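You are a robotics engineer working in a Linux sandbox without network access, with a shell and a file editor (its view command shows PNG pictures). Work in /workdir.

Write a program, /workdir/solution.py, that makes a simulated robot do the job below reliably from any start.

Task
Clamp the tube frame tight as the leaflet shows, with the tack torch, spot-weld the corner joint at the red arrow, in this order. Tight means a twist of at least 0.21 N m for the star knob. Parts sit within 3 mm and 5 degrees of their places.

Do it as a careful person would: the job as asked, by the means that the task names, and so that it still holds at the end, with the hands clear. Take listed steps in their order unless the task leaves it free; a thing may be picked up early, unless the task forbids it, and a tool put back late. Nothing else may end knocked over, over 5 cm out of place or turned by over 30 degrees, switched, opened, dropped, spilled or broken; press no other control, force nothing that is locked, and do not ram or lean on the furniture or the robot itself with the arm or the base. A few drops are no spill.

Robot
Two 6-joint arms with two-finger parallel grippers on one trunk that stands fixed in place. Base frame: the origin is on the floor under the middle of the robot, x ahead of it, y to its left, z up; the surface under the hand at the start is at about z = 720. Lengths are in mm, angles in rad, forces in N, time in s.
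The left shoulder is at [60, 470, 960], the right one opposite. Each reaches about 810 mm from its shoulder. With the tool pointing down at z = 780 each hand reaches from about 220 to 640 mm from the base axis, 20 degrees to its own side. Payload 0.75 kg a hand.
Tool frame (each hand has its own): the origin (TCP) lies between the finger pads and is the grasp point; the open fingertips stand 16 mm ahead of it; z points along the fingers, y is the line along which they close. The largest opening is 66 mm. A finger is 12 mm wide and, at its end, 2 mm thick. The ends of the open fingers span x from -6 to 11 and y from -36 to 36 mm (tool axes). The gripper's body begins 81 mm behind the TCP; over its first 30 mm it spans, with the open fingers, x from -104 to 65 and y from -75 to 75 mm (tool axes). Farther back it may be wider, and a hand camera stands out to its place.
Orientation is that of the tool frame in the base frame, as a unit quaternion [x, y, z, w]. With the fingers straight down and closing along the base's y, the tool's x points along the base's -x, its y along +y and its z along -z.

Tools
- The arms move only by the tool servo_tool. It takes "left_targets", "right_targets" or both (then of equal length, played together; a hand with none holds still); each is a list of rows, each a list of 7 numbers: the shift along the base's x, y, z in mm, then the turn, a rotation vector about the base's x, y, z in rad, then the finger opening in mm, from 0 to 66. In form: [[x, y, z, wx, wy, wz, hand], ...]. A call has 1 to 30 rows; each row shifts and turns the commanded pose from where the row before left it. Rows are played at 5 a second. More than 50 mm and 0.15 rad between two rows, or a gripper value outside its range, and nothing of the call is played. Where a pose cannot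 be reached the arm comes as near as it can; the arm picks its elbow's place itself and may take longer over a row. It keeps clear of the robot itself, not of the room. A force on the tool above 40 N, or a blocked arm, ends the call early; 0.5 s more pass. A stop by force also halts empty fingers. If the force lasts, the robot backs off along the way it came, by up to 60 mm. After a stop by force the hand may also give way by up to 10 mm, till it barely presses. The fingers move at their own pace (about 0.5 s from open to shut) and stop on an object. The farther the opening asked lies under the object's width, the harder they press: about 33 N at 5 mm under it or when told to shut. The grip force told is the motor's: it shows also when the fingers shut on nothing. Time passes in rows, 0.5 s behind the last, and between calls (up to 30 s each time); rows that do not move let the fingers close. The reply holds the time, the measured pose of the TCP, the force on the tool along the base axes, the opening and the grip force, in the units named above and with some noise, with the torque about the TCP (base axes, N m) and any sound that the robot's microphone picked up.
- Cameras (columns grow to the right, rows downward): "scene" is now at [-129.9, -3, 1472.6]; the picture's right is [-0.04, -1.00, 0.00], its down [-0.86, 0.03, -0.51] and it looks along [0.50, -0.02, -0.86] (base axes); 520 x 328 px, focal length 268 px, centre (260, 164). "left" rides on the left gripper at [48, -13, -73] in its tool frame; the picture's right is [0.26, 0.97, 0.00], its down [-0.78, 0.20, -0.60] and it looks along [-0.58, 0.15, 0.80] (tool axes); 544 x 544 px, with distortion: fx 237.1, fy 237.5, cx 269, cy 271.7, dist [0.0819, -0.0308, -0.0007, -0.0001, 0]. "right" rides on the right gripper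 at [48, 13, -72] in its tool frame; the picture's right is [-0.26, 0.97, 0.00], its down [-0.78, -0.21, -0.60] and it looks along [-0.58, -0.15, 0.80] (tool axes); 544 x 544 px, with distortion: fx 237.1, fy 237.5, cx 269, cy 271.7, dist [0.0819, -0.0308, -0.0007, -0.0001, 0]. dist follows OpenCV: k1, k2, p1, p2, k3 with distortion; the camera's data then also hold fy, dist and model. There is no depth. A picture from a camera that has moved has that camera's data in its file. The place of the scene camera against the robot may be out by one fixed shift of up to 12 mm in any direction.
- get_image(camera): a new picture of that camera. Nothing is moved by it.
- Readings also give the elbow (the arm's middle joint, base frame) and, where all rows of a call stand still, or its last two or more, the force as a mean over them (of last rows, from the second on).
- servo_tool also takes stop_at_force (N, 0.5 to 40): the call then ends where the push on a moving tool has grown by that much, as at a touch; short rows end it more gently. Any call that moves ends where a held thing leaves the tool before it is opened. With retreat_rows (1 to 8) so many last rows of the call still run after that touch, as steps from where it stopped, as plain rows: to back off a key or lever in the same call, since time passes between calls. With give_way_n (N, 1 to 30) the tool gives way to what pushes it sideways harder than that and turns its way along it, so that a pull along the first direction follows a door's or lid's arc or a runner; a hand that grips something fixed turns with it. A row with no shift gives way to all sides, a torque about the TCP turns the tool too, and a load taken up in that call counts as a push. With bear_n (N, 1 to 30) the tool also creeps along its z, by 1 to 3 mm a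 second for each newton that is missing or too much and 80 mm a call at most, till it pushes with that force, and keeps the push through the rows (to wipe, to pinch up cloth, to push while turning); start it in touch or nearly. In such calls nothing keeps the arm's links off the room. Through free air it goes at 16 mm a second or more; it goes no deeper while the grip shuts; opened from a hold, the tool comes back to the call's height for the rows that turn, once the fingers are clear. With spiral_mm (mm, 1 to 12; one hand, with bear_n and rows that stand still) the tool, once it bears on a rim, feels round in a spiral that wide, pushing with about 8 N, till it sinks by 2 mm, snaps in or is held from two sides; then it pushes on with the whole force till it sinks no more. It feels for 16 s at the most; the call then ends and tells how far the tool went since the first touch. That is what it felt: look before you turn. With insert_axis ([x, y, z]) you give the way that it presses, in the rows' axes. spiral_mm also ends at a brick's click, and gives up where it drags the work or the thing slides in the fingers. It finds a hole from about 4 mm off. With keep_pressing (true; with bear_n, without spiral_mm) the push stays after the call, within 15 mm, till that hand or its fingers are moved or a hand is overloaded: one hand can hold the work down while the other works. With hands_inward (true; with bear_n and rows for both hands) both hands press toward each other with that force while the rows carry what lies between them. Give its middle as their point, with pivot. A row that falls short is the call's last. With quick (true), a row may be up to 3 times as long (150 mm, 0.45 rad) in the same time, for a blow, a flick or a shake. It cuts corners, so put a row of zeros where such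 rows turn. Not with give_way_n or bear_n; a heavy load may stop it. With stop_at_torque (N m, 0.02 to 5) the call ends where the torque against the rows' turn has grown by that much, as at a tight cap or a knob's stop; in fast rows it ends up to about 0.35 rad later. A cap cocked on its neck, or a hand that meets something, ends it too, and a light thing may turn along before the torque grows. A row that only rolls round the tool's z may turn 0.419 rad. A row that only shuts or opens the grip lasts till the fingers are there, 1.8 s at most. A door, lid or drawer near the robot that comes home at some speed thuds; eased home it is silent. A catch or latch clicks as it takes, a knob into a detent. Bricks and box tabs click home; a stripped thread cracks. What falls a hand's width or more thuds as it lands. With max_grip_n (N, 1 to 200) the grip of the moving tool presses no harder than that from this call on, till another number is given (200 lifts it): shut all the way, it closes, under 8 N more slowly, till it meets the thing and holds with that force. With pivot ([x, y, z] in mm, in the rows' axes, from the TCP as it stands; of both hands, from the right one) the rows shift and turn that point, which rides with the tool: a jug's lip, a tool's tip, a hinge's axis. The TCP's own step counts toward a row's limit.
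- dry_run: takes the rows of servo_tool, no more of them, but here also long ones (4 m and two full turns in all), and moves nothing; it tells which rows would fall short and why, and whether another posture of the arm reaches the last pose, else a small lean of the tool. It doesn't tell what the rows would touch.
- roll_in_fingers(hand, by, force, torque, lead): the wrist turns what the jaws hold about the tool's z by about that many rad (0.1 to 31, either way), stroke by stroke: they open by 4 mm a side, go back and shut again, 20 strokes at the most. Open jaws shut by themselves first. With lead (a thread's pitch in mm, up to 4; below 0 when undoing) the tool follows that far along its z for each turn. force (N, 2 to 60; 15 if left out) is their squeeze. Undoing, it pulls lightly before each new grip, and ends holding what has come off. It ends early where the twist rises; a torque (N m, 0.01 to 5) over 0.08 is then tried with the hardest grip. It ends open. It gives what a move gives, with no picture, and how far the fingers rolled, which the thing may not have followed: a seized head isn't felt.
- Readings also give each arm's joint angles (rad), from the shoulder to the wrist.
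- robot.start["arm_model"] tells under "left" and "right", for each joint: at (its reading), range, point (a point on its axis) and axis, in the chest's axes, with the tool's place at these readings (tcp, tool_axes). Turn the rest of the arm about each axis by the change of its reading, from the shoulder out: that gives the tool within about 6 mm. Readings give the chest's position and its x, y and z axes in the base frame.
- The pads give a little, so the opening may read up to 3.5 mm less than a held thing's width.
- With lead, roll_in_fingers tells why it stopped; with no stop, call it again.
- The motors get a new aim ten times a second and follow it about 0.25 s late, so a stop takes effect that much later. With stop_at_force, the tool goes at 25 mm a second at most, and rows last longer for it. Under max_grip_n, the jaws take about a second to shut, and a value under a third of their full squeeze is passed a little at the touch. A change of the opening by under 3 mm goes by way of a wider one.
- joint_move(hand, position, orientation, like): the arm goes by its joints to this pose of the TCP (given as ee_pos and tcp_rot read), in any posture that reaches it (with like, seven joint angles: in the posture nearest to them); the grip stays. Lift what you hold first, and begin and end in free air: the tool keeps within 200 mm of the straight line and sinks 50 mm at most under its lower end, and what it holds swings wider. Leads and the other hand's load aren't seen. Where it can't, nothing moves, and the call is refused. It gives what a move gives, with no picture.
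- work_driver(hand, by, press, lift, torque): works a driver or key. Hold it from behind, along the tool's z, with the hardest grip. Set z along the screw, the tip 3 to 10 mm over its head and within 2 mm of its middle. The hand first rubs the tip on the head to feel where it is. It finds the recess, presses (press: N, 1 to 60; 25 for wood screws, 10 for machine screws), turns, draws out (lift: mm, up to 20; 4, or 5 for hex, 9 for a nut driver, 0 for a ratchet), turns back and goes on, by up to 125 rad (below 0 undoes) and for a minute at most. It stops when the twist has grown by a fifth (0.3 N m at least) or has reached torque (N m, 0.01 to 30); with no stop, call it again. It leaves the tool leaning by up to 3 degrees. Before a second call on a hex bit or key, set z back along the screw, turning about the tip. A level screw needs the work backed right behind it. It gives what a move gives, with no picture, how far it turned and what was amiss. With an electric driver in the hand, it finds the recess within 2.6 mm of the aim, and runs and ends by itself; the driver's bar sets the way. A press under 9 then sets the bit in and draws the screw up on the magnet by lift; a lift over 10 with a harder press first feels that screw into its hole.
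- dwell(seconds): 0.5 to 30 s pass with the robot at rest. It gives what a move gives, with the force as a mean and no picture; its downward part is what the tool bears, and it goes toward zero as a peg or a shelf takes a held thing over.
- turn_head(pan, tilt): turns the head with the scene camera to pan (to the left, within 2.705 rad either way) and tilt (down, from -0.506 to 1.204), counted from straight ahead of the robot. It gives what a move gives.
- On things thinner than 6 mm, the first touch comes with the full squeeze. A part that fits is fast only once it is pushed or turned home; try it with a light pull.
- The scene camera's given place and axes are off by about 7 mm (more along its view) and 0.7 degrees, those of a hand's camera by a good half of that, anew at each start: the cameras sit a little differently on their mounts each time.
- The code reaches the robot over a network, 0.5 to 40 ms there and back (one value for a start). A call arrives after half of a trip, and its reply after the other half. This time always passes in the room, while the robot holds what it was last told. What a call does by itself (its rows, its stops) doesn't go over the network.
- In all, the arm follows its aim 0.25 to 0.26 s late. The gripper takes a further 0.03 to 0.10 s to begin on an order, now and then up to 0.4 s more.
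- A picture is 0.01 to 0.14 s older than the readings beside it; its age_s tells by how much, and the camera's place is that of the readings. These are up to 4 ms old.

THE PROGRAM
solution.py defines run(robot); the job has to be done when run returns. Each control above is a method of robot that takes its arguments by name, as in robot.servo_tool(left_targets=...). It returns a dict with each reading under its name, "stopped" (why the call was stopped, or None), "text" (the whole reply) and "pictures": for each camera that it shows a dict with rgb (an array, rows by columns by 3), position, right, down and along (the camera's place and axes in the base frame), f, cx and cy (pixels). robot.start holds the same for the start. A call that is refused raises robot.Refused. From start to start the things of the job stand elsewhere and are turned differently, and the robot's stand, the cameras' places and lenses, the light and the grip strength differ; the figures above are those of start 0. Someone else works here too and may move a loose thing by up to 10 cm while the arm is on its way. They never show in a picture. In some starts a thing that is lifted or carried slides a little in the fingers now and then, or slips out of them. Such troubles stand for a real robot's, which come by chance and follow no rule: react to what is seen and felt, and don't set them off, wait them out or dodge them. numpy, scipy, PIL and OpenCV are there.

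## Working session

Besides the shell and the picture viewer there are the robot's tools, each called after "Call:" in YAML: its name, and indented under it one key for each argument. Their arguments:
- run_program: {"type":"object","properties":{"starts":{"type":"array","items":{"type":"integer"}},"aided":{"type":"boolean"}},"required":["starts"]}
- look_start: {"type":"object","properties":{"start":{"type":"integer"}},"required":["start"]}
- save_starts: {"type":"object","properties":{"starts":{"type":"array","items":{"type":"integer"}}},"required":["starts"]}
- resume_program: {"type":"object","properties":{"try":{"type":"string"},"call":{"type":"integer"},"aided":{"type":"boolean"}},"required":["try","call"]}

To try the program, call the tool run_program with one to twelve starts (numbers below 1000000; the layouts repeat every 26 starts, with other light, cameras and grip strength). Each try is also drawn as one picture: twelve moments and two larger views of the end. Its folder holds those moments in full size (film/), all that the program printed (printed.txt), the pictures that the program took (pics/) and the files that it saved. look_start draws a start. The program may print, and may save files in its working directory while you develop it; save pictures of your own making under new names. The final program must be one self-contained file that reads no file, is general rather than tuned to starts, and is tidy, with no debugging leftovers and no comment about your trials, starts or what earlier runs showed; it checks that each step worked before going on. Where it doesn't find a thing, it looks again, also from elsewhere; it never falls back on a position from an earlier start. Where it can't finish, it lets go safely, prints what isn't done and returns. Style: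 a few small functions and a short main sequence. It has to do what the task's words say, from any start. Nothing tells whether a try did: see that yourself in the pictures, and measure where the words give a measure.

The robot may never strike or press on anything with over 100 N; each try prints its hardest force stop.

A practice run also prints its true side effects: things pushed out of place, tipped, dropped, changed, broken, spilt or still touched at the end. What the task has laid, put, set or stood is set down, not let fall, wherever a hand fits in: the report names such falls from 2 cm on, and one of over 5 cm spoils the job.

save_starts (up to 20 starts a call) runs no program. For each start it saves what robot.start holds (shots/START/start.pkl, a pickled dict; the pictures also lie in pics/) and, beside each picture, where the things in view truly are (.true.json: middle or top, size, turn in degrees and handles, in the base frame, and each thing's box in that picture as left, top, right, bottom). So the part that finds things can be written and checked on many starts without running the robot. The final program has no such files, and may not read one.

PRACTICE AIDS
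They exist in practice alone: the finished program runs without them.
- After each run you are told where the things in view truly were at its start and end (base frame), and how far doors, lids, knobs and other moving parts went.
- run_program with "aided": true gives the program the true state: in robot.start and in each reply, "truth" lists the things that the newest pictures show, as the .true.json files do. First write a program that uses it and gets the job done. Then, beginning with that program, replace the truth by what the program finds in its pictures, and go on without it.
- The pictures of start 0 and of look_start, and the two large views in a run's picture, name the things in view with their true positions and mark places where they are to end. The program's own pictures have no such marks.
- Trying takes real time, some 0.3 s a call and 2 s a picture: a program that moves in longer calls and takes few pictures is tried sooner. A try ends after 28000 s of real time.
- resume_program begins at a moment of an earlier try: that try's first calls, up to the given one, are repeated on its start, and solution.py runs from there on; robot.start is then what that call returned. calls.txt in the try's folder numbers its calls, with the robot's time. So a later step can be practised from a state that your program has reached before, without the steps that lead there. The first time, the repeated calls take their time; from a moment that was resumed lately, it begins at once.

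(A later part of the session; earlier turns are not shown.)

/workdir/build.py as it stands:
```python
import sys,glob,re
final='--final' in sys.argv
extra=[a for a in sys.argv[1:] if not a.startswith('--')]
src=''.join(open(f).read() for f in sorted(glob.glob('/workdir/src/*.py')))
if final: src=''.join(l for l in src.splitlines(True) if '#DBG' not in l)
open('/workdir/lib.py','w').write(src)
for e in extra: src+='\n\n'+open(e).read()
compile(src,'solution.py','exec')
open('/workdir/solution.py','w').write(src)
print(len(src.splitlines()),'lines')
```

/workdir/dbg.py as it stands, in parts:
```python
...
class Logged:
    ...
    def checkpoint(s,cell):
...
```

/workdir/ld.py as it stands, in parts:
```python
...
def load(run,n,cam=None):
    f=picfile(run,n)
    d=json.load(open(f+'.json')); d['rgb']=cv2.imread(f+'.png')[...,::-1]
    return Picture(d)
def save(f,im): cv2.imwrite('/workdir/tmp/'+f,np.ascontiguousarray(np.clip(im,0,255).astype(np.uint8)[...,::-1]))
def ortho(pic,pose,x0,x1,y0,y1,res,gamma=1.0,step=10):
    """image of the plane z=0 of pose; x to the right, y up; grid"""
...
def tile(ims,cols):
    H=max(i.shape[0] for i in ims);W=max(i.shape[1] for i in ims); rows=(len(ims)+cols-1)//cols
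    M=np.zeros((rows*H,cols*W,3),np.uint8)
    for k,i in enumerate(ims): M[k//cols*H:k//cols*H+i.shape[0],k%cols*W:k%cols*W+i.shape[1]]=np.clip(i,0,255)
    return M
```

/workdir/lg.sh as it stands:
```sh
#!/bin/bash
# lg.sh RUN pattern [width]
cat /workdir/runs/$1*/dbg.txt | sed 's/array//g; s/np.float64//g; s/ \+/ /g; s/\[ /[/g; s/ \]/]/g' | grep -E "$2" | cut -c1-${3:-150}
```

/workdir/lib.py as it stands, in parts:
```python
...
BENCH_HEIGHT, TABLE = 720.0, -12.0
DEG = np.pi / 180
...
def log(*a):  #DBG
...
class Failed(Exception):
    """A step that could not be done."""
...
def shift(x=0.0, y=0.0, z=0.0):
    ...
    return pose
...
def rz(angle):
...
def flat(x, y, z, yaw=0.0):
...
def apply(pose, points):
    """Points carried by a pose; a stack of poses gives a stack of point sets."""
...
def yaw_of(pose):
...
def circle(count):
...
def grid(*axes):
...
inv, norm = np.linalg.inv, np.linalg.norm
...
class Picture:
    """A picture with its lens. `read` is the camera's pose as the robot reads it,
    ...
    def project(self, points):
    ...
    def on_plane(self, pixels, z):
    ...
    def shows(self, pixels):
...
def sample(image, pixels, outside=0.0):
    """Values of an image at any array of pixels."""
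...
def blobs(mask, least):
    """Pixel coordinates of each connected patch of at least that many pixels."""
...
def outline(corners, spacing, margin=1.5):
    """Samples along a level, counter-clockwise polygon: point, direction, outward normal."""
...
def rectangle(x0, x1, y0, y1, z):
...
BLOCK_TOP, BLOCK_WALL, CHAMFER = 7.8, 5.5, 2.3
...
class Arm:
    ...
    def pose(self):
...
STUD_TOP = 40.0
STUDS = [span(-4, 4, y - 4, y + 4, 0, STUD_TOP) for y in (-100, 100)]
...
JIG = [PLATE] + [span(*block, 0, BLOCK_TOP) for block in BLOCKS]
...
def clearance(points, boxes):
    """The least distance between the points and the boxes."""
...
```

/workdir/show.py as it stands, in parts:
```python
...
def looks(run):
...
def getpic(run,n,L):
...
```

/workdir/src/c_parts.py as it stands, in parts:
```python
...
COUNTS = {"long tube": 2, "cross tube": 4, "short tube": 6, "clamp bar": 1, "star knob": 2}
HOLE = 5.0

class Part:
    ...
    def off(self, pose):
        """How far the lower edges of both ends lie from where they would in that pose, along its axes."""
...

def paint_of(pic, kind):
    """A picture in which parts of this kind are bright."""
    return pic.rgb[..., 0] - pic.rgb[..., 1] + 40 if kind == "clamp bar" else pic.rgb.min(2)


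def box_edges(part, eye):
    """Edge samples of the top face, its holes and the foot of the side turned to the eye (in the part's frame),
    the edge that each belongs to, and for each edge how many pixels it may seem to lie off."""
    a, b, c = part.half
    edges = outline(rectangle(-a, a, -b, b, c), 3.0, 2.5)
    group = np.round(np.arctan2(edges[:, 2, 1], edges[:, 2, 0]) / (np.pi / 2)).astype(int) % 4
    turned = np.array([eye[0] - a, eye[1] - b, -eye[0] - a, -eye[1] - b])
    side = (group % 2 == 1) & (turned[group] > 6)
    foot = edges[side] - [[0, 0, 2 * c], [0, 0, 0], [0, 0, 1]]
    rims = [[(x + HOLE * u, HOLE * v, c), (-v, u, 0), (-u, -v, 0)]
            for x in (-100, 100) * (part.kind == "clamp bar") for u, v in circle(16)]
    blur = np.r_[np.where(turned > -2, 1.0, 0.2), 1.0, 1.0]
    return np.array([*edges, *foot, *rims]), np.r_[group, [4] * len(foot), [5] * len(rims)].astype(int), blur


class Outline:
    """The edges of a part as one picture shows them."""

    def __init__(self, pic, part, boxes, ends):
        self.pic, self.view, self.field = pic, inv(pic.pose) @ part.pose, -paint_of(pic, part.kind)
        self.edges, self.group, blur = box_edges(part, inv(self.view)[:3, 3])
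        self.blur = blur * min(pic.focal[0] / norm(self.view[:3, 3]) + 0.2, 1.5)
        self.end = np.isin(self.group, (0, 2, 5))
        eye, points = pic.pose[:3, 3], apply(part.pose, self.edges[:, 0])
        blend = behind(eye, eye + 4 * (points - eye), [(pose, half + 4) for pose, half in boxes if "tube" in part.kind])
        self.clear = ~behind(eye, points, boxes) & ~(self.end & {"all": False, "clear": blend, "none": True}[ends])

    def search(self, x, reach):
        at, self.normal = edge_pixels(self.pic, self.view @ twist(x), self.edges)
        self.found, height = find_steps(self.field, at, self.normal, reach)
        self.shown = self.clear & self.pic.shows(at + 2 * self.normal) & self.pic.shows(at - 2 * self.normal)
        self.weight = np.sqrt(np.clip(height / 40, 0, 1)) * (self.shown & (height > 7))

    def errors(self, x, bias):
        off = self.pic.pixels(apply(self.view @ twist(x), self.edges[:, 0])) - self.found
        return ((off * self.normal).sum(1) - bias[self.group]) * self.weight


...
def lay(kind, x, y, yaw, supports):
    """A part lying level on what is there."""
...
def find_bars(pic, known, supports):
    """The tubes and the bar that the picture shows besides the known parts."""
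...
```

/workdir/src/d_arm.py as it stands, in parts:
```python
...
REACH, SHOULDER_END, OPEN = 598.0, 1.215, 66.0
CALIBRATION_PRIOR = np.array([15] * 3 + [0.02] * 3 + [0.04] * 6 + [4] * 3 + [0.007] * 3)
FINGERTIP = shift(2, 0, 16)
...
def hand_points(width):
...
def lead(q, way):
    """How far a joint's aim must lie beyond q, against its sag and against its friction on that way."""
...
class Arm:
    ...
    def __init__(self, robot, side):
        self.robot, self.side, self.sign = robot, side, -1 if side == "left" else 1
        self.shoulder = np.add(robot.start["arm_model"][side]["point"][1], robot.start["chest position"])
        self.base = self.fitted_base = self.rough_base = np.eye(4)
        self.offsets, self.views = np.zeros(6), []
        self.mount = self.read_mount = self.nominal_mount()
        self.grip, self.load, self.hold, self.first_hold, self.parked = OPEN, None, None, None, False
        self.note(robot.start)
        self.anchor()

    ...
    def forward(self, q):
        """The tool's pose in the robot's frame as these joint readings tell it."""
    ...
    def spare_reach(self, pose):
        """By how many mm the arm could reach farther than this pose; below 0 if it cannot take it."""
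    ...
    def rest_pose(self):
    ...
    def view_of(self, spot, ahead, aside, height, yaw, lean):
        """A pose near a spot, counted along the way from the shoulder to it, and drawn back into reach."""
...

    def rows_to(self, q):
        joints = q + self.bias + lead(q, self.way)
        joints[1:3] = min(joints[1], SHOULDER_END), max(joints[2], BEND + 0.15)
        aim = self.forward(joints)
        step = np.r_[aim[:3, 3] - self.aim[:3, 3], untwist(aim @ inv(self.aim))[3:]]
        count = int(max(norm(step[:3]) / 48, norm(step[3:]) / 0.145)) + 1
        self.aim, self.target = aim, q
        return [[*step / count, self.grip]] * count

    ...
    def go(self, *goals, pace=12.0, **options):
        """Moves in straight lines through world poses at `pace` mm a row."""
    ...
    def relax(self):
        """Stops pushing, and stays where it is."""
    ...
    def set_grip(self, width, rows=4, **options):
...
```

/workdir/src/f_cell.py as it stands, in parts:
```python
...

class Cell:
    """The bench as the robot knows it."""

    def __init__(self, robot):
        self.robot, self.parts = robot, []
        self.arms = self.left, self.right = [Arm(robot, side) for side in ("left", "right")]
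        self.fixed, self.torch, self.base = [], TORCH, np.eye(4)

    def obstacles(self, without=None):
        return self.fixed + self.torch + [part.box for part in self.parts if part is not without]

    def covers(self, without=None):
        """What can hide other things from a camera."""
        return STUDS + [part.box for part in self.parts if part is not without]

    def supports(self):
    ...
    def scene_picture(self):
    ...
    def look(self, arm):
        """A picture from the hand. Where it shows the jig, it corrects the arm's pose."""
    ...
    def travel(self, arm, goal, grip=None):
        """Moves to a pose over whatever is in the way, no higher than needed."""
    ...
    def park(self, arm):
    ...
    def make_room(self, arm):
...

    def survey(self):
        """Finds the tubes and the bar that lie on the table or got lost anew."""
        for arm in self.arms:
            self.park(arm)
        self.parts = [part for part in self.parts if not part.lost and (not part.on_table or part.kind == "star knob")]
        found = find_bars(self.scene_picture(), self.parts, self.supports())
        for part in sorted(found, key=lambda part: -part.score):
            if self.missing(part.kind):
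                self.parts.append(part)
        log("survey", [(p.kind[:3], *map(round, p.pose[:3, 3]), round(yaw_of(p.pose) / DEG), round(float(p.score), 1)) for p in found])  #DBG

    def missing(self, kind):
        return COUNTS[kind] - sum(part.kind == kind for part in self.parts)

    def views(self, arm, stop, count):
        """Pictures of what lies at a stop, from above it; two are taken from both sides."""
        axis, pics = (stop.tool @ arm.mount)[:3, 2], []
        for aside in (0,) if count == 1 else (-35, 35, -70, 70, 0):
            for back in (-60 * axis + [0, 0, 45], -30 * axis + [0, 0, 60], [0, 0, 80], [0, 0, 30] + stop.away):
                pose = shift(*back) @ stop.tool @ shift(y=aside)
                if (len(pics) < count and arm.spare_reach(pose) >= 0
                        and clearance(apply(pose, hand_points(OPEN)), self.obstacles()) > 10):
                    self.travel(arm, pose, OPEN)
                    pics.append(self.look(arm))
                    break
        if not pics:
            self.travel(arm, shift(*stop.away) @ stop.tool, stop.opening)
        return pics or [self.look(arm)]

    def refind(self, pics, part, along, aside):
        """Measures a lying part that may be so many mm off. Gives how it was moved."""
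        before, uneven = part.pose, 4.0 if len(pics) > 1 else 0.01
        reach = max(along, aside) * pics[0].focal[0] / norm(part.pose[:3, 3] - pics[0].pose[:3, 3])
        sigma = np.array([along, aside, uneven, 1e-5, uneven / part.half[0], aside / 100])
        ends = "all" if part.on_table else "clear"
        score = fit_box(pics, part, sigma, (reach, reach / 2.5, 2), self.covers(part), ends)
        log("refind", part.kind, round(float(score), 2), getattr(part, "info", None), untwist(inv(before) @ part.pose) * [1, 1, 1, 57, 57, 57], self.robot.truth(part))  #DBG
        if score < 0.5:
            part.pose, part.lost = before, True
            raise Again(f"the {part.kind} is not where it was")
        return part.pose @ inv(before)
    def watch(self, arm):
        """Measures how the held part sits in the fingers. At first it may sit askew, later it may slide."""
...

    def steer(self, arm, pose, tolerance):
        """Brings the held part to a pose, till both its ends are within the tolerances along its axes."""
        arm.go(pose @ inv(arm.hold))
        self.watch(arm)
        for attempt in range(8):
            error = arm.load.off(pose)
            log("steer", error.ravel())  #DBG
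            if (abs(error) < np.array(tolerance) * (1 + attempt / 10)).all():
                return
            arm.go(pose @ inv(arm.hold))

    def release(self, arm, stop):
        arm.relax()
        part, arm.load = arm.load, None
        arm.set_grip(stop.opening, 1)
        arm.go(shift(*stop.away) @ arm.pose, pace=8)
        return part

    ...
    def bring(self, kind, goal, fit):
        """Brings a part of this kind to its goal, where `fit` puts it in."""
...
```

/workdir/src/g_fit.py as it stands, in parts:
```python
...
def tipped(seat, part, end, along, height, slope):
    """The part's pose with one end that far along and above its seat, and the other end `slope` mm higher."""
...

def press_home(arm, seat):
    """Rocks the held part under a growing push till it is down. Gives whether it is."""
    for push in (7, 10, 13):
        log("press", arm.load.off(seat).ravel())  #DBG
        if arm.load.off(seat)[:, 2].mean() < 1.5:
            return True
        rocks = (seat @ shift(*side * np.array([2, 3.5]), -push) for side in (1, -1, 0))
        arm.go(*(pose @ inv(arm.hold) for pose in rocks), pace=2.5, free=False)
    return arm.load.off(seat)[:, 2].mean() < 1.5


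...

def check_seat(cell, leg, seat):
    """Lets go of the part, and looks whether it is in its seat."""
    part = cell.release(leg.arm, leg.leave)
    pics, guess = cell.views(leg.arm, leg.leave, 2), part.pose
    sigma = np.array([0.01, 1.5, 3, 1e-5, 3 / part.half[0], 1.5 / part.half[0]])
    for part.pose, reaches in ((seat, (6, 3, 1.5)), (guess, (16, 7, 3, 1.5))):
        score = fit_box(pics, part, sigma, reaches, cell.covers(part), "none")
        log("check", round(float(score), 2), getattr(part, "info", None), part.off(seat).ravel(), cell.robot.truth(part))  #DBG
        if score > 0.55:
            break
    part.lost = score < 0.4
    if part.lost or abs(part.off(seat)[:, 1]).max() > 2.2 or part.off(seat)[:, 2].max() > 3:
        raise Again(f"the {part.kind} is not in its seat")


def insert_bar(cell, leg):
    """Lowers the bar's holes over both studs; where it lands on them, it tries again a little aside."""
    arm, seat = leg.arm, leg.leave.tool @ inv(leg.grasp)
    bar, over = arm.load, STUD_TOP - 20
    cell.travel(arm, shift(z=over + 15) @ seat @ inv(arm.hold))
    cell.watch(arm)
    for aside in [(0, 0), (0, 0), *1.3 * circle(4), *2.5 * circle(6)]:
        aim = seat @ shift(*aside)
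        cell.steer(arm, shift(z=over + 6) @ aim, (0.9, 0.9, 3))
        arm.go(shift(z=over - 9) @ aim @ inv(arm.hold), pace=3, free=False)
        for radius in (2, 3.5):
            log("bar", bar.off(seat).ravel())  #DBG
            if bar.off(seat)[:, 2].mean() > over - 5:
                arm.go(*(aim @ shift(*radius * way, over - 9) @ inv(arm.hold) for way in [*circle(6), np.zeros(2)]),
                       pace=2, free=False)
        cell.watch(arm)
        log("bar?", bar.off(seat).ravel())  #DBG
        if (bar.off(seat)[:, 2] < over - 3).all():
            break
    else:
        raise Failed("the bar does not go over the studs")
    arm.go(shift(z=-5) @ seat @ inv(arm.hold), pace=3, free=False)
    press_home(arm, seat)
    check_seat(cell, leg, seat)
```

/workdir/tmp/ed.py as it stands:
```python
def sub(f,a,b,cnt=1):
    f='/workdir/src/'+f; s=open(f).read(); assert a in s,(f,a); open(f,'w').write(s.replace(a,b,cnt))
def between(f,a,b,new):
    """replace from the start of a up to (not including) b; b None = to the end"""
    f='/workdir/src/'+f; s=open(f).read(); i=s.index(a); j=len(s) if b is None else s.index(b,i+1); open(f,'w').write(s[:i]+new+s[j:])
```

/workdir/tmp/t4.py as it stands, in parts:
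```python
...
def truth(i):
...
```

Call:
resume_program:
  try: "015_start17"
  call: 578
  aided: true

```text
start 17: the program ran to its end; ended at 949 s after 18 calls; force stops 0; side effects: none; picture: runs/016_start17/film.png
truly, at the start (base frame, mm): long tube middle [517.0, 115.0, 730.0], turned -8.0 degrees; long tube middle [520.0, 181.0, 730.0], turned 0.0 degrees; cross tube middle [445.0, 225.0, 730.0], turned 0.0 degrees; cross tube middle [666.0, 231.0, 730.0], turned -7.0 degrees; cross tube middle [460.0, 273.0, 730.0], turned 0.0 degrees; cross tube middle [635.0, 275.0, 730.0], turned 0.0 degrees; short tube middle [418.0, -358.0, 730.0], turned -29.0 degrees; short tube middle [422.0, -439.0, 730.0], turned -176.0 degrees; short tube middle [532.0, -330.0, 730.0], turned -10.0 degrees; short tube middle [542.0, -387.0, 730.0], turned -9.0 degrees; short tube middle [694.0, -353.0, 730.0], turned -71.0 degrees; short tube middle [641.0, -459.0, 730.0], turned 73.0 degrees; clamp bar middle [616.0, 379.0, 725.0], turned 165.0 degrees; star knob middle [492.0, -624.0, 730.0], turned -93.0 degrees; tack torch middle [547.0, -530.0, 800.0], turned 180.0 degrees; frame jig middle [515.0, -110.0, 746.0], turned -90.0 degrees
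truly, at the end (base frame, mm): long tube middle [425.0, -110.0, 742.0], turned -90.0 degrees; long tube middle [605.0, -110.0, 742.0], turned -90.0 degrees; cross tube middle [516.0, -260.0, 742.0], turned -180.0 degrees; cross tube middle [516.0, -160.0, 742.0], turned 180.0 degrees; cross tube middle [516.0, 40.0, 742.0], turned 0.0 degrees; cross tube middle [516.0, -60.0, 742.0], turned -180.0 degrees; short tube middle [480.0, -9.0, 742.0], turned -90.0 degrees; short tube middle [480.0, -209.0, 742.0], turned -90.0 degrees; short tube middle [550.0, -9.0, 742.0], turned 90.0 degrees; short tube middle [550.0, -210.0, 742.0], turned -90.0 degrees; short tube middle [550.0, -110.0, 742.0], turned 90.0 degrees; short tube middle [480.0, -110.0, 742.0], turned -90.0 degrees; clamp bar middle [516.0, -110.0, 757.0], turned -90.0 degrees; star knob middle [700.0, -601.0, 730.0], turned 47.0 degrees; star knob middle [492.0, -624.0, 730.0], turned -93.0 degrees; tack torch middle [547.0, -530.0, 800.0], turned 180.0 degrees
real 19 s
```

```bash
cd /workdir && cat > tmp/kn.py <<'EOF'
import sys; sys.path.insert(0,'/workdir'); sys.path.insert(0,'/workdir/tmp')
from show import *
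from t4 import truth
c=[]
run=glob.glob('/workdir/runs/016*')[0]; log,L=looks(run); kn=[flat(185,-491,-2,47*DEG),flat(-23,-514,-2,-93*DEG)]
for n,e in L.items():
    for k in kn:
        X=apply(inv(e['cam']),k[:3,3]+[0,0,10])
        if X[2]>0 and abs(X[:2]/X[2]).max()<1: c.append((norm(X),n,k))
c.sort(key=lambda t:t[0]); ims=[]
for d,n,k in c[:40]:
    p=getpic(run,n,L)
    if p.shows(p.project(k[:3,3][None]+[0,0,10]))[0] and len(ims)<8: print(round(d),n,apply(inv(k),p.pose[:3,3])); ims.append(ortho(p,k@shift(z=10),-30,30,-30,30,.2,gamma=.6))
save('a.png',tile(ims,4))
EOF
python3 tmp/kn.py
```

```text
181 10 [-33.01 -80.09 168.9 ]
196 12 [-21.5  -45.57 199.28]
219 16 [-82.97  76.26 197.7 ]
236 14 [-59.16 111.75 209.42]
270 8 [-60.05  43.58 269.98]
308 8 [-84.66 141.65 269.98]
315 12 [-171.5   185.16  199.28]
316 6 [ -66.97 -172.37  266.42]
```

View /workdir/tmp/a.png

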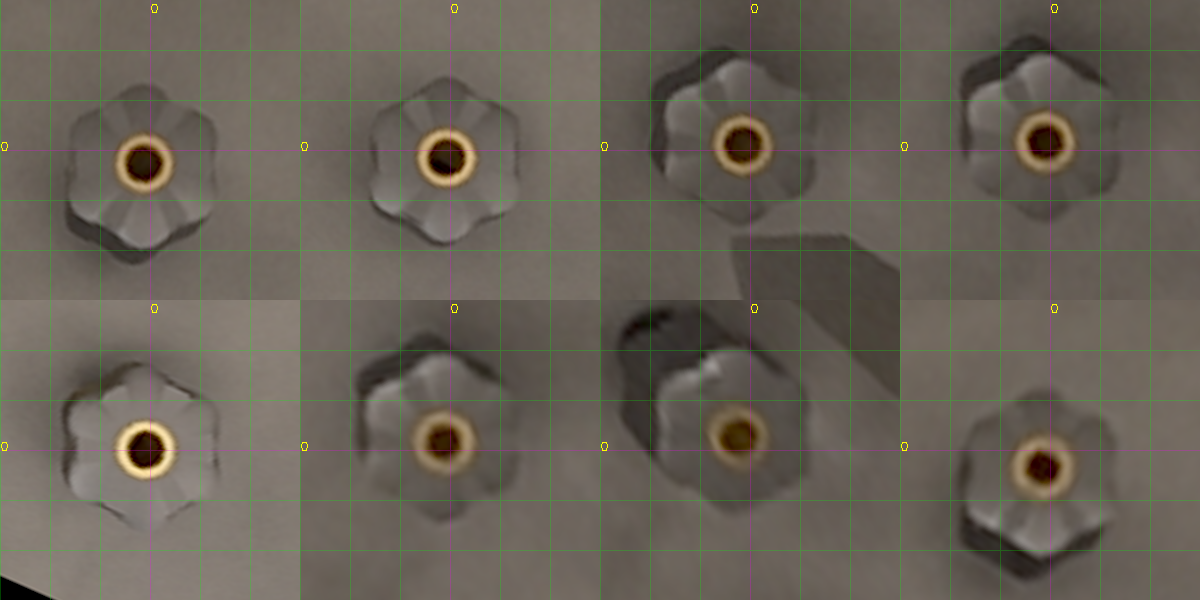

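```bash
cd /workdir && python3 - <<'EOF'
import sys; sys.path.insert(0,'/workdir/tmp')
from ed import *
between('c_parts.py','def paint_of','class Outline','''def paint_of(pic, kind):
    """A picture in which parts of this kind are bright: by their metal, red paint or brass ring."""
    red, green, blue = cv2.split(pic.rgb)
    if kind == "star knob":
        return red - np.median(((red + 1) / (blue + 1))[(pic.grey > 25) & (pic.hidden == 0)]) * blue
    return red - green + 40 if kind == "clamp bar" else pic.rgb.min(2)


def rim(x, z, radius, outward):
    return [[(x + radius * u, radius * v, z), (-v, u, 0), (outward * u, outward * v, 0)] for u, v in circle(16)]


def box_edges(part, eye):
    """Edge samples of the top face, its holes and the foot of the side turned to the eye (in the part's frame),
    the edge that each belongs to, and for each edge how many pixels it may seem to lie off."""
    a, b, c = part.half
    if part.kind == "star knob":
        return np.array(rim(0, c, RING[1], 1) + rim(0, c, RING[0], -1)), np.repeat([4, 5], 16), np.ones(6)
    edges = outline(rectangle(-a, a, -b, b, c), 3.0, 2.5)
    group = np.round(np.arctan2(edges[:, 2, 1], edges[:, 2, 0]) / (np.pi / 2)).astype(int) % 4
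    turned = np.array([eye[0] - a, eye[1] - b, -eye[0] - a, -eye[1] - b])
    side = (group % 2 == 1) & (turned[group] > 6)
    foot = edges[side] - [[0, 0, 2 * c], [0, 0, 0], [0, 0, 1]]
    holes = rim(-100, c, HOLE, -1) + rim(100, c, HOLE, -1) if part.kind == "clamp bar" else []
    blur = np.r_[np.where(turned > -2, 1.0, 0.2), 1.0, 1.0]
    return np.array([*edges, *foot, *holes]), np.r_[group, [4] * len(foot), [5] * len(holes)].astype(int), blur


''')
sub('c_parts.py','HOLE = 5.0','HOLE, RING = 5.0, (3.7, 6.0)')
open('/workdir/src/c_parts.py','a').write('''

def find_knobs(pic, centre, radius, supports):
    """The knobs whose brass rings show about a point, the clearest first."""
    steps = np.arange(-radius, radius + 1)
    pixels = pic.project(grid(steps, steps, [0]) + centre).reshape(len(steps), len(steps), 2)
    brass = np.where(pic.shows(pixels), sample(paint_of(pic, "star knob"), pixels), 0).astype(np.float32)

    def moved(offset):
        return cv2.warpAffine(brass, np.c_[np.eye(2), offset], brass.shape)

    rises = [moved(4.9 * way) - np.maximum(moved(9 * way), brass) for way in circle(12)]
    score, knobs = np.partition(rises, 2, axis=0)[2], []
    for patch in blobs(score > 6, 1):
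        v, u = patch[score[patch[:, 1], patch[:, 0]].argmax()]
        for height in (TABLE, 0, BLOCK_TOP, 20, 30):
            knob = lay("star knob", *pic.on_plane(pixels[u, v], height + 20)[:2], 0, supports)
            if knob.pose[2, 3] - 10 < height + 1:
                knob.score = score[u, v]
                knobs.append(knob)
                break
    return sorted(knobs, key=lambda knob: -knob.score)
''')
EOF
python3 build.py && cat > tmp/kn2.py <<'EOF'
import sys,time; sys.path.insert(0,'/workdir'); sys.path.insert(0,'/workdir/tmp')
from show import *
from t4 import truth
def test(p,kn,tag):
    c=p.on_plane(p.centre+[0,60],8); t0=time.time()
    f=find_knobs(p,c,230,JIG)
    vis=[k for k in kn if abs(k-c[:2]).max()<220 and p.shows(p.project(np.r_[k,8][None]))[0]]
    hit=[(round(float(x.score)),round(float(norm(x.pose[:3,3]-p.pose[:3,3])))) for x in f if any(norm(x.pose[:2,3]-k)<25 for k in kn)]
    false=[(round(float(x.score)),x.pose[:2,3].round()) for x in f if not any(norm(x.pose[:2,3]-k)<25 for k in kn)]
    if vis or false: print(tag,'vis',len(vis),'hit',hit,'false',false)
for run,st in (('016_start17',17),('014_start17',17),('012_start0',0)):
    run='/workdir/runs/'+run; log,L=looks(run); kn=[p.pose[:2,3] for p in truth(st)[1] if p.kind=='star knob']
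    if st==17: kn=[np.array([185,-491.]),np.array([-23,-514.])]
    for n in list(L)[::1 if len(L)<20 else 4]: test(getpic(run,n,L),kn,(run[-12:],n))
for i in range(26):
    J,parts=truth(i); kn=[p.pose[:2,3] for p in parts if p.kind=='star knob']
    p=Picture(pickle.load(open(f'/workdir/shots/{i}/start.pkl','rb'))['pictures']['right']); p.pose=shift(*-J)@p.read
    test(p,kn,i)
EOF
python3 tmp/kn2.py
```

```text
1262 lines
('/016_start17', 2) vis 1 hit [] false []
('/016_start17', 6) vis 2 hit [(10, 322)] false []
('/016_start17', 8) vis 1 hit [(9, 315)] false []
('/016_start17', 10) vis 2 hit [(35, 188)] false []
('/016_start17', 12) vis 2 hit [(41, 205)] false []
('/016_start17', 14) vis 1 hit [(22, 243)] false []
('/016_start17', 16) vis 1 hit [(21, 227)] false []
('/014_start17', 99) vis 0 hit [] false [(7, array([-14.,  95.]))]
('/014_start17', 452) vis 0 hit [] false [(10, array([-115., -113.]))]
2 vis 2 hit [] false []
3 vis 1 hit [] false []
6 vis 0 hit [] false [(7, array([   1., -106.]))]
10 vis 1 hit [] false []
12 vis 1 hit [] false []
16 vis 1 hit [] false []
21 vis 1 hit [] false []
```

```bash
cd /workdir && sed -i 's/np.maximum(moved(9 \* way), brass) for/np.maximum(moved(9.5 * way), brass \/ 2) for/' src/c_parts.py && python3 build.py && python3 tmp/kn2.py | cut -c1-150 && python3 show.py -1,3 16 2 8 12
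```

```text
1262 lines
('/016_start17', 2) vis 1 hit [] false [(13, array([ 214., -423.])), (13, array([ -19., -392.])), (11, array([  95., -467.])), (10, array([ -22., -429
('/016_start17', 4) vis 0 hit [] false [(9, array([  85., -424.]))]
('/016_start17', 6) vis 2 hit [(18, 322)] false [(31, array([ 102., -441.])), (26, array([  75., -442.])), (14, array([ 103., -444.])), (11, array([ -
('/016_start17', 8) vis 1 hit [(19, 315)] false [(10, array([ 109., -435.])), (6, array([ 120., -435.]))]
('/016_start17', 10) vis 2 hit [(41, 188)] false [(36, array([ -16., -404.]))]
('/016_start17', 12) vis 2 hit [(48, 205), (9, 318)] false [(13, array([ -10., -404.])), (12, array([ -10., -448.])), (7, array([  21., -448.])), (6, 
('/016_start17', 14) vis 1 hit [(28, 243)] false [(14, array([ 111., -434.]))]
('/016_start17', 16) vis 1 hit [(29, 227)] false [(11, array([ 137., -406.])), (10, array([ 111., -408.])), (8, array([ 110., -428.])), (7, array([ 13
('/014_start17', 80) vis 0 hit [] false [(14, array([219., 437.])), (7, array([194., 426.])), (7, array([211., 433.])), (7, array([209., 432.])), (6, 
('/014_start17', 99) vis 0 hit [] false [(33, array([-117., -131.]))]
('/014_start17', 111) vis 0 hit [] false [(30, array([166.,  57.])), (12, array([143.,  53.])), (8, array([153.,  61.]))]
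('/014_start17', 125) vis 0 hit [] false [(9, array([ 88., 465.])), (8, array([ 87., 464.])), (7, array([ 94., 467.]))]
('/014_start17', 172) vis 0 hit [] false [(11, array([ 38., 482.]))]
('/014_start17', 244) vis 0 hit [] false [(18, array([505., 353.])), (14, array([504., 244.])), (11, array([158., 454.])), (11, array([478., 332.])), 
('/014_start17', 260) vis 0 hit [] false [(16, array([504., 353.])), (16, array([504., 244.])), (11, array([156., 455.])), (10, array([478., 332.])), 
('/014_start17', 276) vis 0 hit [] false [(15, array([504., 354.])), (14, array([504., 245.])), (11, array([477., 331.])), (10, array([468., 225.])), 
('/014_start17', 331) vis 0 hit [] false [(28, array([193.,  41.])), (19, array([210.,  83.])), (17, array([209.,  62.])), (14, array([190., 108.])), 
('/014_start17', 345) vis 0 hit [] false [(17, array([ -98., -168.]))]
('/014_start17', 361) vis 0 hit [] false [(27, array([-100., -118.])), (9, array([-105., -118.])), (7, array([-107., -118.]))]
('/014_start17', 373) vis 0 hit [] false [(7, array([  66., -412.]))]
('/014_start17', 386) vis 0 hit [] false [(13, array([-172.,  120.]))]
('/014_start17', 400) vis 0 hit [] false [(32, array([ -99., -112.]))]
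('/014_start17', 415) vis 0 hit [] false [(14, array([  -0., -403.])), (12, array([   1., -367.])), (6, array([  31., -410.]))]
('/014_start17', 428) vis 0 hit [] false [(14, array([   4., -370.])), (9, array([   4., -399.])), (9, array([   8., -371.])), (8, array([   7., -375.
('/014_start17', 452) vis 0 hit [] false [(21, array([-112., -150.]))]
('/014_start17', 476) vis 0 hit [] false [(21, array([152.,  11.])), (7, array([152.,  -6.])), (7, array([152.,   1.]))]
('/014_start17', 502) vis 0 hit [] false [(6, array([ 118., -396.]))]
('s/012_start0', 79) vis 0 hit [] false [(6, array([-182.,  -54.]))]
('s/012_start0', 139) vis 0 hit [] false [(7, array([-181.,  -71.]))]
0 vis 0 hit [] false [(31, array([ 127., -385.])), (16, array([  66., -466.])), (10, array([  65., -465.])), (8, array([ 345., -289.])), (7, array([ 3
1 vis 0 hit [] false [(7, array([ 345., -310.])), (6, array([ 342., -309.])), (6, array([ 344., -308.]))]
2 vis 2 hit [] false [(34, array([  61., -372.])), (7, array([ 267., -284.])), (6, array([ 258., -283.]))]
3 vis 1 hit [] false [(9, array([ 303., -293.])), (6, array([ 314., -296.]))]
5 vis 0 hit [] false [(14, array([ 516., -331.])), (8, array([ 384., -315.])), (8, array([ 392., -316.])), (7, array([ 475., -327.])), (6, array([ 509
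6 vis 0 hit [] false [(17, array([ -33., -392.])), (14, array([  -5., -465.])), (11, array([ -37., -437.])), (9, array([ 319., -330.])), (7, array([  
7 vis 0 hit [] false [(28, array([  39., -378.])), (9, array([ 177., -430.])), (8, array([  90., -410.])), (7, array([ 344., -285.])), (7, array([ 349
8 vis 0 hit [] false [(8, array([ 330., -324.])), (7, array([ 335., -326.])), (6, array([ 336., -327.]))]
9 vis 0 hit [] false [(18, array([  34., -415.])), (9, array([ 203., -470.])), (7, array([ 206., -471.])), (6, array([ 228., -476.])), (6, array([ 227
10 vis 1 hit [] false [(19, array([  18., -390.])), (13, array([  22., -409.])), (9, array([  22., -427.])), (8, array([ 310., -313.])), (8, array([  
11 vis 0 hit [] false [(10, array([ 326., -290.])), (10, array([ 329., -291.])), (8, array([ 332., -292.])), (8, array([ 336., -293.])), (7, array([ 3
12 vis 1 hit [(9, 436)] false [(26, array([  45., -368.])), (8, array([ 100., -365.])), (8, array([  53., -375.])), (6, array([  54., -374.]))]
13 vis 0 hit [] false [(19, array([  22., -454.])), (12, array([  23., -455.])), (11, array([  25., -370.])), (8, array([ 312., -298.])), (7, array([ 
14 vis 0 hit [] false [(24, array([  47., -472.])), (14, array([ 146., -395.])), (8, array([ 394., -307.])), (8, array([ 402., -309.])), (6, array([  
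15 vis 0 hit [] false [(27, array([ 109., -398.])), (7, array([  98., -394.])), (6, array([ 497., -359.]))]
16 vis 1 hit [] false [(15, array([  82., -384.])), (10, array([ 188., -209.])), (9, array([  63., -385.])), (8, array([  62., -429.])), (8, array([ 1
17 vis 0 hit [] false [(12, array([ 498., -331.])), (10, array([ 402., -318.])), (7, array([ 414., -320.])), (7, array([ 393., -317.])), (6, array([ 4
18 vis 0 hit [] false [(11, array([ 154., -446.])), (10, array([ 544., -345.])), (10, array([ 178., -450.])), (9, array([ 397., -328.])), (8, array([ 
19 vis 0 hit [] false [(9, array([ 108., -412.])), (9, array([ 365., -295.])), (8, array([ 372., -296.])), (7, array([ 440., -305.])), (7, array([ 477
20 vis 0 hit [] false [(28, array([  93., -374.])), (13, array([   0., -382.])), (10, array([ 110., -372.])), (9, array([   1., -428.])), (8, array([ 
21 vis 1 hit [] false []
22 vis 0 hit [] false [(13, array([ 153., -414.])), (7, array([ 347., -275.]))]
23 vis 0 hit [] false [(13, array([ 195., -445.])), (7, array([ 220., -452.]))]
24 vis 0 hit [] false [(8, array([ 396., -330.])), (8, array([ 393., -329.])), (6, array([ 388., -328.]))]
25 vis 0 hit [] false [(28, array([  91., -376.])), (7, array([ 332., -291.])), (7, array([ 328., -290.]))]
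```

```bash
cd /workdir && sed -i 's/np.maximum(moved(9.5 \* way), brass \/ 2) for/np.maximum(moved(9.2 * way), brass) for/' src/c_parts.py && python3 - <<'EOF'
import sys; sys.path.insert(0,'/workdir/tmp')
from ed import *
between('f_cell.py','    def survey','    def missing','''    def survey(self):
        """Finds the parts that lie on the table or got lost anew."""
        for arm in self.arms:
            self.park(arm)
        lost = [part.pose[:2, 3] for part in self.parts if part.lost and part.kind == "star knob"]
        self.parts = [part for part in self.parts if not part.lost and (not part.on_table or part.kind == "star knob")]
        found = find_bars(self.scene_picture(), self.parts, self.supports())
        for part in sorted(found, key=lambda part: -part.score):
            if self.missing(part.kind):
                self.parts.append(part)
        log("survey", [(p.kind[:3], *map(round, p.pose[:3, 3]), round(yaw_of(p.pose) / DEG), round(float(p.score), 1)) for p in found])  #DBG
        if self.right.views:
            self.seek_knobs(lost + sorted(SPOTS, key=lambda spot: min([norm(spot - at) for at in lost] or [0])))

    def view(self, spot):
        """A hand's picture of a spot on the bench."""
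        arm = self.right if spot[1] < 100 else self.left
        self.make_room(arm)
        poses = [arm.view_of(spot, ahead, 0, 135, 0, 0) for ahead in range(-45, -300, -40)]
        self.travel(arm, next(pose for pose in [*poses, arm.rest_pose()] if self.free(arm, pose)), OPEN)
        return self.look(arm)

    def free(self, arm, pose):
        return arm.spare_reach(pose) >= 0 and clearance(apply(pose, hand_points(OPEN)), self.obstacles()) > 8

    def seek_knobs(self, spots):
        """Looks at the spots in turn till both knobs are known, and more closely at what may be one."""
        doubtful = []
        while spots and self.missing("star knob"):
            spot = spots.pop(0)
            for knob in find_knobs(self.view(spot), (*spot, TABLE + 20), 220, self.supports()):
                at = knob.pose[:2, 3]
                log("knob?", spot, at, knob.score, self.robot.truth(knob))  #DBG
                if any(norm(at - part.pose[:2, 3]) < 28 for part in self.parts if part.kind == "star knob"):
                    continue
                if knob.score > 14 and self.missing("star knob"):
                    self.parts.append(knob)
                elif all(norm(at - other) > 28 for other in doubtful):
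                    doubtful.append(at)
                    spots.insert(0, at)

''')
sub('f_cell.py','''                if (len(pics) < count and arm.spare_reach(pose) >= 0
                        and clearance(apply(pose, hand_points(OPEN)), self.obstacles()) > 10):''','''                if len(pics) < count and self.free(arm, pose):''')
sub('f_cell.py','''

class Cell:''','''SPOTS = list(np.array([(-90, -340), (-90, -500), (80, -310), (100, -520), (220, -400), (200, -220), (-165, -170),
                       (-165, 0), (0, -110), (0, 90), (180, -50), (-110, 270), (100, 270), (-110, 450), (100, 450)]))


class Cell:''')
sub('f_cell.py','return STUDS + [part.box','return STUDS + self.torch + [part.box')
between('f_cell.py','    def steer','    def release','''    def steer(self, arm, pose, tolerance):
        """Lowers the held part to a pose, again and again till its ends are within the tolerances along its axes."""
        for attempt in range(8):
            arm.go(shift(z=7) @ pose @ inv(arm.hold), pose @ inv(arm.hold))
            if not attempt:
                self.watch(arm)
            error = arm.load.off(pose)
            log("steer", error.ravel())  #DBG
            if (abs(error) < np.array(tolerance) * (1 + attempt / 8)).all():
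                return

''')
between('g_fit.py','def press_home','def check_seat','''def lower(cell, arm, seat, rim, tolerance, tries):
    """Aligns the held part just above what stands `rim` mm over its seat and lowers it past that.
    Where it lands on top, it is lifted and tried again, later also a little aside. Gives whether it got past."""
    for attempt in range(tries):
        aim = seat @ shift(*circle(7)[3 * attempt % 7] * max(attempt - 3, 0) / 6)
        cell.steer(arm, shift(z=rim + 5) @ aim, tolerance)
        arm.go(shift(z=rim - 9) @ aim @ inv(arm.hold), pace=3, free=False)
        log("lowered", arm.load.off(seat).ravel())  #DBG
        if arm.load.off(seat)[:, 2].mean() < rim - 3.5:
            return True
    return False


def press_home(arm, seat):
    """Pushes the held part lightly till it is down."""
    for push in (2, 5, 8):
        arm.push = push
        arm.go(seat @ inv(arm.hold), pace=3, free=False)
        log("press", arm.load.off(seat).ravel())  #DBG
        if arm.load.off(seat)[:, 2].mean() < 1.2:
            break
    arm.push = 0


def insert_tube(cell, leg):
    """Dips one end between the neighbours, slides it up to one of them, and lowers the other end."""
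    arm, seat = leg.arm, leg.leave.tool @ inv(leg.grasp)
    tube = arm.load
    rim = BLOCK_TOP if tube.kind == "long tube" else 20.0
    end = max((-1, 1), key=lambda end: min(arm.spare_reach(tipped(seat, tube, end, 0, rim, 10) @ leg.grasp), 25))
    for _ in range(4):
        cell.travel(arm, shift(z=rim + 20) @ seat @ shift(x=18) @ inv(arm.hold))
        cell.watch(arm)
        cell.steer(arm, tipped(seat, tube, end, -5, rim + 8, 10), (2.5, 1.5, 4.0))
        steps = ((-5, rim - 8, 10), (3, rim - 8, 10), (2, rim - 9, 0), (0, -1, 0))
        arm.go(*(tipped(seat, tube, end, *step) @ inv(arm.hold) for step in steps), pace=3, free=False)
        press_home(arm, seat)
        cell.watch(arm)
        log("in?", tube.off(seat).ravel())  #DBG
        if (tube.off(seat)[:, 2] < 5).all():
            break
    check_seat(cell, leg, seat)


''')
between('g_fit.py','def insert_bar',None,'''def insert_bar(cell, leg):
    """Lowers the bar's holes over both studs."""
    arm, seat = leg.arm, leg.leave.tool @ inv(leg.grasp)
    rim = STUD_TOP - 20
    cell.travel(arm, shift(z=rim + 15) @ seat @ inv(arm.hold))
    cell.watch(arm)
    for _ in range(3):
        lower(cell, arm, seat, rim, (1.2, 1.2, 3), 12)
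        cell.watch(arm)
        if (arm.load.off(seat)[:, 2] < rim - 2).all():
            break
    else:
        raise Failed("the bar does not go over the studs")
    press_home(arm, seat)
    check_seat(cell, leg, seat)
''')
sub('d_arm.py','''        joints = q + self.bias + lead(q, self.way)
''','''        joints = q + self.bias + lead(q, self.way) + self.push * self.yielding(q)
''')
sub('d_arm.py','''    def rows_to(''','''    def yielding(self, q):
        """The change of the joints' aims that pushes straight down, for each mm that the tool would give."""
        drop = np.array([(self.forward(q) - self.forward(q + step))[2, 3] for step in np.eye(6) / 1000]) * 1000
        return drop / STIFFNESS / (drop @ (drop / STIFFNESS))

    def rows_to(''')
sub('d_arm.py','self.offsets, self.views = np.zeros(6), []','self.offsets, self.views, self.push = np.zeros(6), [], 0')
sub('d_arm.py','CALIBRATION_PRIOR =','STIFFNESS = np.array([1, 6, 5, 0.6, 1, 0.3])\nCALIBRATION_PRIOR =')
EOF
cat > exp/r3.py <<'EOF'
RESUME='/workdir/runs/015_start17/state_56.pkl'
def tk(cell,seat):
    c=[t for t in cell.robot.log[-1][3].get('truth',[]) if t['name']=='star knob']
    c=[t for t in c if norm(np.array(t['centre'])-[515,-110,732]-seat[:3,3])<40]
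    return [(np.array(t['centre'])-[515,-110,732],t['yaw'],t['tilt']) for t in c]
def screw(cell, leg):
    arm, seat = leg.arm, leg.leave.tool @ inv(leg.grasp)
    knob=arm.load; half=30*DEG
    top=seat@rz(half)
    cell.travel(arm, shift(z=15) @ top @ inv(arm.hold))
    cell.watch(arm)
    cell.steer(arm, shift(z=6)@top,(1,1,3))
    arm.go(shift(z=-2)@top@inv(arm.hold),pace=2,free=False); log('down',knob.off(top).mean(0),tk(cell,seat))
    arm.push=4; arm.go(shift(z=-2)@top@inv(arm.hold),pace=2,free=False); log('pushed',knob.off(top).mean(0),tk(cell,seat))
    cell.watch(arm); hold=arm.hold
    def tool(a,z): return shift(z=z)@seat@rz(a)@inv(hold)
    z=-2
    for k in range(14):
        arm.go(*(tool(a,z) for a in np.linspace(half,-half,5)),pace=26,free=False,stop_at_torque=0.4)
        log('turned',k,'w',arm.width,'tw',round(arm.twist,2),'lag',((arm.q-arm.target)*1000).round(),(arm.pose@hold)[:3,3],tk(cell,seat))
        arm.push=0; arm.relax(); arm.load=None; arm.set_grip(46,1)
        arm.go(*(tool(a,z) for a in np.linspace(-half,half,5)),pace=26)
        arm.set_grip(0,1); log('   grip',arm.width,'tw',round(arm.twist,2),(arm.pose@hold)[:3,3],tk(cell,seat))
    arm.set_grip(46,1); arm.go(shift(z=30)@arm.pose); cell.look(arm)
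def resumed(cell):
    for a in cell.arms: a.push=0
    cell.survey()
    cell.robot.checkpoint(cell)
    cell.bring("star knob", flat(0,-100,50), screw)
    cell.robot.checkpoint(cell)
EOF
python3 build.py exp/r3.py
```

```text
1335 lines
```

Call:
resume_program:
  try: "015_start17"
  call: 578
  aided: true

```text
start 17: the program ran to its end; ended at 1111 s after 106 calls; force stops 0; side effects: none; picture: runs/017_start17/film.png
truly, at the start (base frame, mm): long tube middle [517.0, 115.0, 730.0], turned -8.0 degrees; long tube middle [520.0, 181.0, 730.0], turned 0.0 degrees; cross tube middle [445.0, 225.0, 730.0], turned 0.0 degrees; cross tube middle [666.0, 231.0, 730.0], turned -7.0 degrees; cross tube middle [460.0, 273.0, 730.0], turned 0.0 degrees; cross tube middle [635.0, 275.0, 730.0], turned 0.0 degrees; short tube middle [418.0, -358.0, 730.0], turned -29.0 degrees; short tube middle [422.0, -439.0, 730.0], turned -176.0 degrees; short tube middle [532.0, -330.0, 730.0], turned -10.0 degrees; short tube middle [542.0, -387.0, 730.0], turned -9.0 degrees; short tube middle [694.0, -353.0, 730.0], turned -71.0 degrees; short tube middle [641.0, -459.0, 730.0], turned 73.0 degrees; clamp bar middle [616.0, 379.0, 725.0], turned 165.0 degrees; star knob middle [492.0, -624.0, 730.0], turned -93.0 degrees; tack torch middle [547.0, -530.0, 800.0], turned 180.0 degrees; frame jig middle [515.0, -110.0, 746.0], turned -90.0 degrees
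truly, at the end (base frame, mm): long tube middle [425.0, -110.0, 742.0], turned -90.0 degrees; long tube middle [605.0, -110.0, 742.0], turned -90.0 degrees; cross tube middle [516.0, -260.0, 742.0], turned -180.0 degrees; cross tube middle [516.0, -160.0, 742.0], turned 180.0 degrees; cross tube middle [516.0, 40.0, 742.0], turned 0.0 degrees; cross tube middle [516.0, -60.0, 742.0], turned -180.0 degrees; short tube middle [480.0, -9.0, 742.0], turned -90.0 degrees; short tube middle [480.0, -209.0, 742.0], turned -90.0 degrees; short tube middle [550.0, -9.0, 742.0], turned 90.0 degrees; short tube middle [550.0, -210.0, 742.0], turned -90.0 degrees; short tube middle [550.0, -110.0, 742.0], turned 90.0 degrees; short tube middle [480.0, -110.0, 742.0], turned -90.0 degrees; clamp bar middle [516.0, -110.0, 757.0], turned -90.0 degrees; star knob middle [515.0, -210.0, 776.0], turned -106.0 degrees; tack torch middle [547.0, -530.0, 800.0], turned 180.0 degrees; frame jig middle [515.0, -110.0, 746.0], turned -90.0 degrees
real 136 s
```

```bash
cd /workdir && ./lg.sh 017 "." 150
```

```text
[2 925s] survey [('sho', -104, -115, 30, 90, 0.8), ('sho', -49, -91, 30, 90, 0.6)]
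[6 930s] knob? [-90 -500] [-25. -513.] 19.01419 T-err [-2. 1. 0.] yaw -87.0 tilt 0/0.0
[10 936s] knob? [100 -520] [-22. -513.] 57.296177 T-err [1. 1. 0.] yaw -87.0 tilt 0/0.0
[10 936s] knob? [100 -520] [184. -491.] 9.162483 T-err [-1. 0. 0.] yaw -47.0 tilt 0/0.0
[12 938s] knob? [184. -491.] [184. -491.] 22.681883 T-err [-1. 0. 0.] yaw -47.0 tilt 0/0.0
[12 938s] CHECKPOINT 12 t 938.2
[12 938s] LEG star knob [0. -100.] from [-25. -513. -2.] right s 0.0 lean 0.0 cost [0.28 0.18 0.02] True
[14 942s] refind star knob 1.0 (16, 16, 16, 16) [1.44 0.1 -0. -0. -0. 0.] T-err [-0.56 1.1 -0.] yaw -87.0 tilt 0/0.0
[16 944s] refind star knob 1.0 (16, 16, 16, 16) [0.12 -0.04 -0. -0. 0. 0.] T-err [-0.44 1.05 -0.] yaw -87.0 tilt 0/0.0
[20 948s] gripped 31.3 [-0.9 0.92 -0.09] 33.0
[22 950s] watch 1.0 (16, 16, 16, 16) [-1.21 0.2 -0.07 -0. -0.07 -0.] T-err [-0.06 1.27 -0.61] yaw 33.3 tilt 1/0.5
[25 958s] watch 0.0 (16, 16, 16, 0) [-0.01 0. -0.07 -0. 0.09 0.] T-err [-0.3 -0.77 1.27] yaw 39.2 tilt 1/0.7
[25 958s] watch 0.0 (16, 16, 16, 0) [0.08 -0.03 -0.5 0. 0.9 -0.] T-err [-0.23 -0.71 0.85] yaw 39.3 tilt 1/1.4
[27 959s] watch 0.17 (16, 16, 16, 2) [0. 0. -0.05 -0. 0.01 -0.] T-err [0.05 -0.17 0.74] yaw 39.3 tilt 1/0.1
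[27 959s] watch 0.17 (16, 16, 16, 2) [0.1 -0.02 -0.34 0. 0.28 -0.] T-err [0.12 -0.1 0.45] yaw 39.3 tilt 1/0.4
[27 959s] steer [-1.01 -0.7 -0.18 -1.01 -0.56 -0.24]
[28 961s] steer [1.9 0.65 -0.4 1.9 0.7 -0.36]
[29 962s] steer [-0.7 2.02 -0.42 -0.7 2.07 -0.49]
[30 964s] steer [0.2 1.02 -0.25 0.2 0.93 -0.41]
[31 965s] down [-0.06 1.54 -1.83] [(([0., -100., 47.]), 13.0, 0)]
[32 966s] pushed [0.04 1.28 -2.05] [(([0., -100., 47.]), 13.0, 0)]
[33 966s] watch 1.0 (16, 16, 16, 16) [-0.09 0. -0.22 -0. 0.05 0.] T-err [-0.31 -0.48 0.87] yaw 46.8 tilt 0/0.3
[34 970s] turned 0 w 30.5 tw -0.1 lag [2. -3. 5. 3. -2. -8.] [-1.6 -99.17 48.15] [(([0., -100., 47.]), -46.0, 0)]
[38 977s] grip 30.5 tw 0.03 [-1.05 -98.95 48.23] [(([0., -100., 47.]), -48.0, 0)]
[39 981s] turned 1 w 30.5 tw -0.03 lag [2. -1. 2. 2. -2. -4.] [-0.67 -99.04 47.94] [(([0., -100., 47.]), -107.0, 0)]
[43 988s] grip 30.5 tw -0.01 [-2. -100.55 47.75] [(([0., -100., 47.]), -108.0, 0)]
[44 991s] turned 2 w 30.5 tw 0.03 lag [3. -2. 6. -0. 0. -3.] [-2.42 -99.43 47.37] [(([0., -100., 47.]), -167.0, 0)]
[48 997s] grip 30.5 tw 0.08 [-1.82 -100.17 48.16] [(([0., -100., 47.]), -167.0, 0)]
[49 1001s] turned 3 w 30.5 tw -0.02 lag [3. -1. 4. 2. 1. -3.] [-2.03 -99.09 47.67] [(([0., -100., 46.]), 133.0, 0)]
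[53 1008s] grip 30.5 tw 0.02 [-1.23 -98.96 48.04] [(([0., -100., 46.]), 133.0, 0)]
[54 1011s] turned 4 w 30.5 tw -0.04 lag [2. 1. -1. 1. 2. -3.] [-0.7 -99.28 47.95] [(([0., -100., 46.]), 73.0, 0)]
[58 1018s] grip 30.5 tw 0.08 [-1.18 -98.91 48.03] [(([0., -100., 46.]), 73.0, 0)]
[59 1021s] turned 5 w 30.5 tw -0.08 lag [2. -3. 7. 0. -6. -1.] [-1.04 -99.04 48.03] [(([0., -100., 46.]), 14.0, 0)]
[63 1028s] grip 30.5 tw 0.08 [-1.1 -98.64 46.84] [(([0., -100., 46.]), 13.0, 0)]
[64 1031s] turned 6 w 30.5 tw -0.06 lag [2. 1. 3. 1. -7. -5.] [-0.45 -98.95 46.73] [(([0., -100., 46.]), -46.0, 0)]
[68 1038s] grip 30.5 tw 0.01 [-1.3 -99.38 47.96] [(([0., -100., 46.]), -47.0, 0)]
[69 1041s] turned 7 w 30.5 tw -0.04 lag [2. -0. 1. 1. 1. -3.] [-1.1 -99.08 47.85] [(([0., -100., 46.]), -106.0, 0)]
[73 1047s] grip 30.5 tw -0.0 [-1.05 -98.75 48.73] [(([0., -100., 46.]), -107.0, 0)]
[74 1052s] turned 8 w 30.5 tw -0.08 lag [2. -1. -0. 2. -0. -4.] [-0.37 -98.94 48.43] [(([0., -100., 45.]), -166.0, 0)]
[78 1058s] grip 30.5 tw -0.01 [-0.74 -98.35 47.23] [(([0., -100., 45.]), -166.0, 0)]
[79 1062s] turned 9 w 30.5 tw -0.02 lag [1. 1. 1. 1. -5. -6.] [0.05 -99.25 47.13] [(([0., -100., 45.]), 134.0, 0)]
[83 1068s] grip 30.5 tw 0.07 [-1.09 -99.44 48.04] [(([0., -100., 45.]), 134.0, 0)]
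[84 1072s] turned 10 w 30.5 tw -0.05 lag [3. -1. 2. -0. -1. -6.] [-0.97 -99. 48.04] [(([0., -100., 45.]), 75.0, 0)]
[88 1078s] grip 30.5 tw 0.05 [-1.02 -98.89 49.17] [(([0., -100., 45.]), 74.0, 0)]
[89 1082s] turned 11 w 30.5 tw -0.01 lag [2. -4. 5. 0. -3. -3.] [-0.74 -99.04 48.82] [(([0., -100., 45.]), 15.0, 0)]
[93 1088s] grip 30.5 tw 0.09 [-0.85 -98.84 47.04] [(([0., -100., 45.]), 15.0, 0)]
[94 1092s] turned 12 w 30.5 tw -0.01 lag [3. -0. 5. -3. -8. -0.] [-0.51 -98.97 46.72] [(([0., -100., 45.]), -45.0, 0)]
[98 1099s] grip 30.5 tw 0.07 [-0.85 -98.76 47.14] [(([0., -100., 45.]), -46.0, 0)]
[99 1102s] turned 13 w 30.5 tw -0.01 lag [2. -0. 5. 1. -7. -7.] [-0.65 -99.06 46.93] [(([0., -100., 44.]), -105.0, 0)]
[103 1109s] grip 30.5 tw 0.01 [-1.66 -99.77 47.25] [(([0., -100., 44.]), -106.0, 0)]
[106 1112s] CHECKPOINT 106 t 1111.5
```

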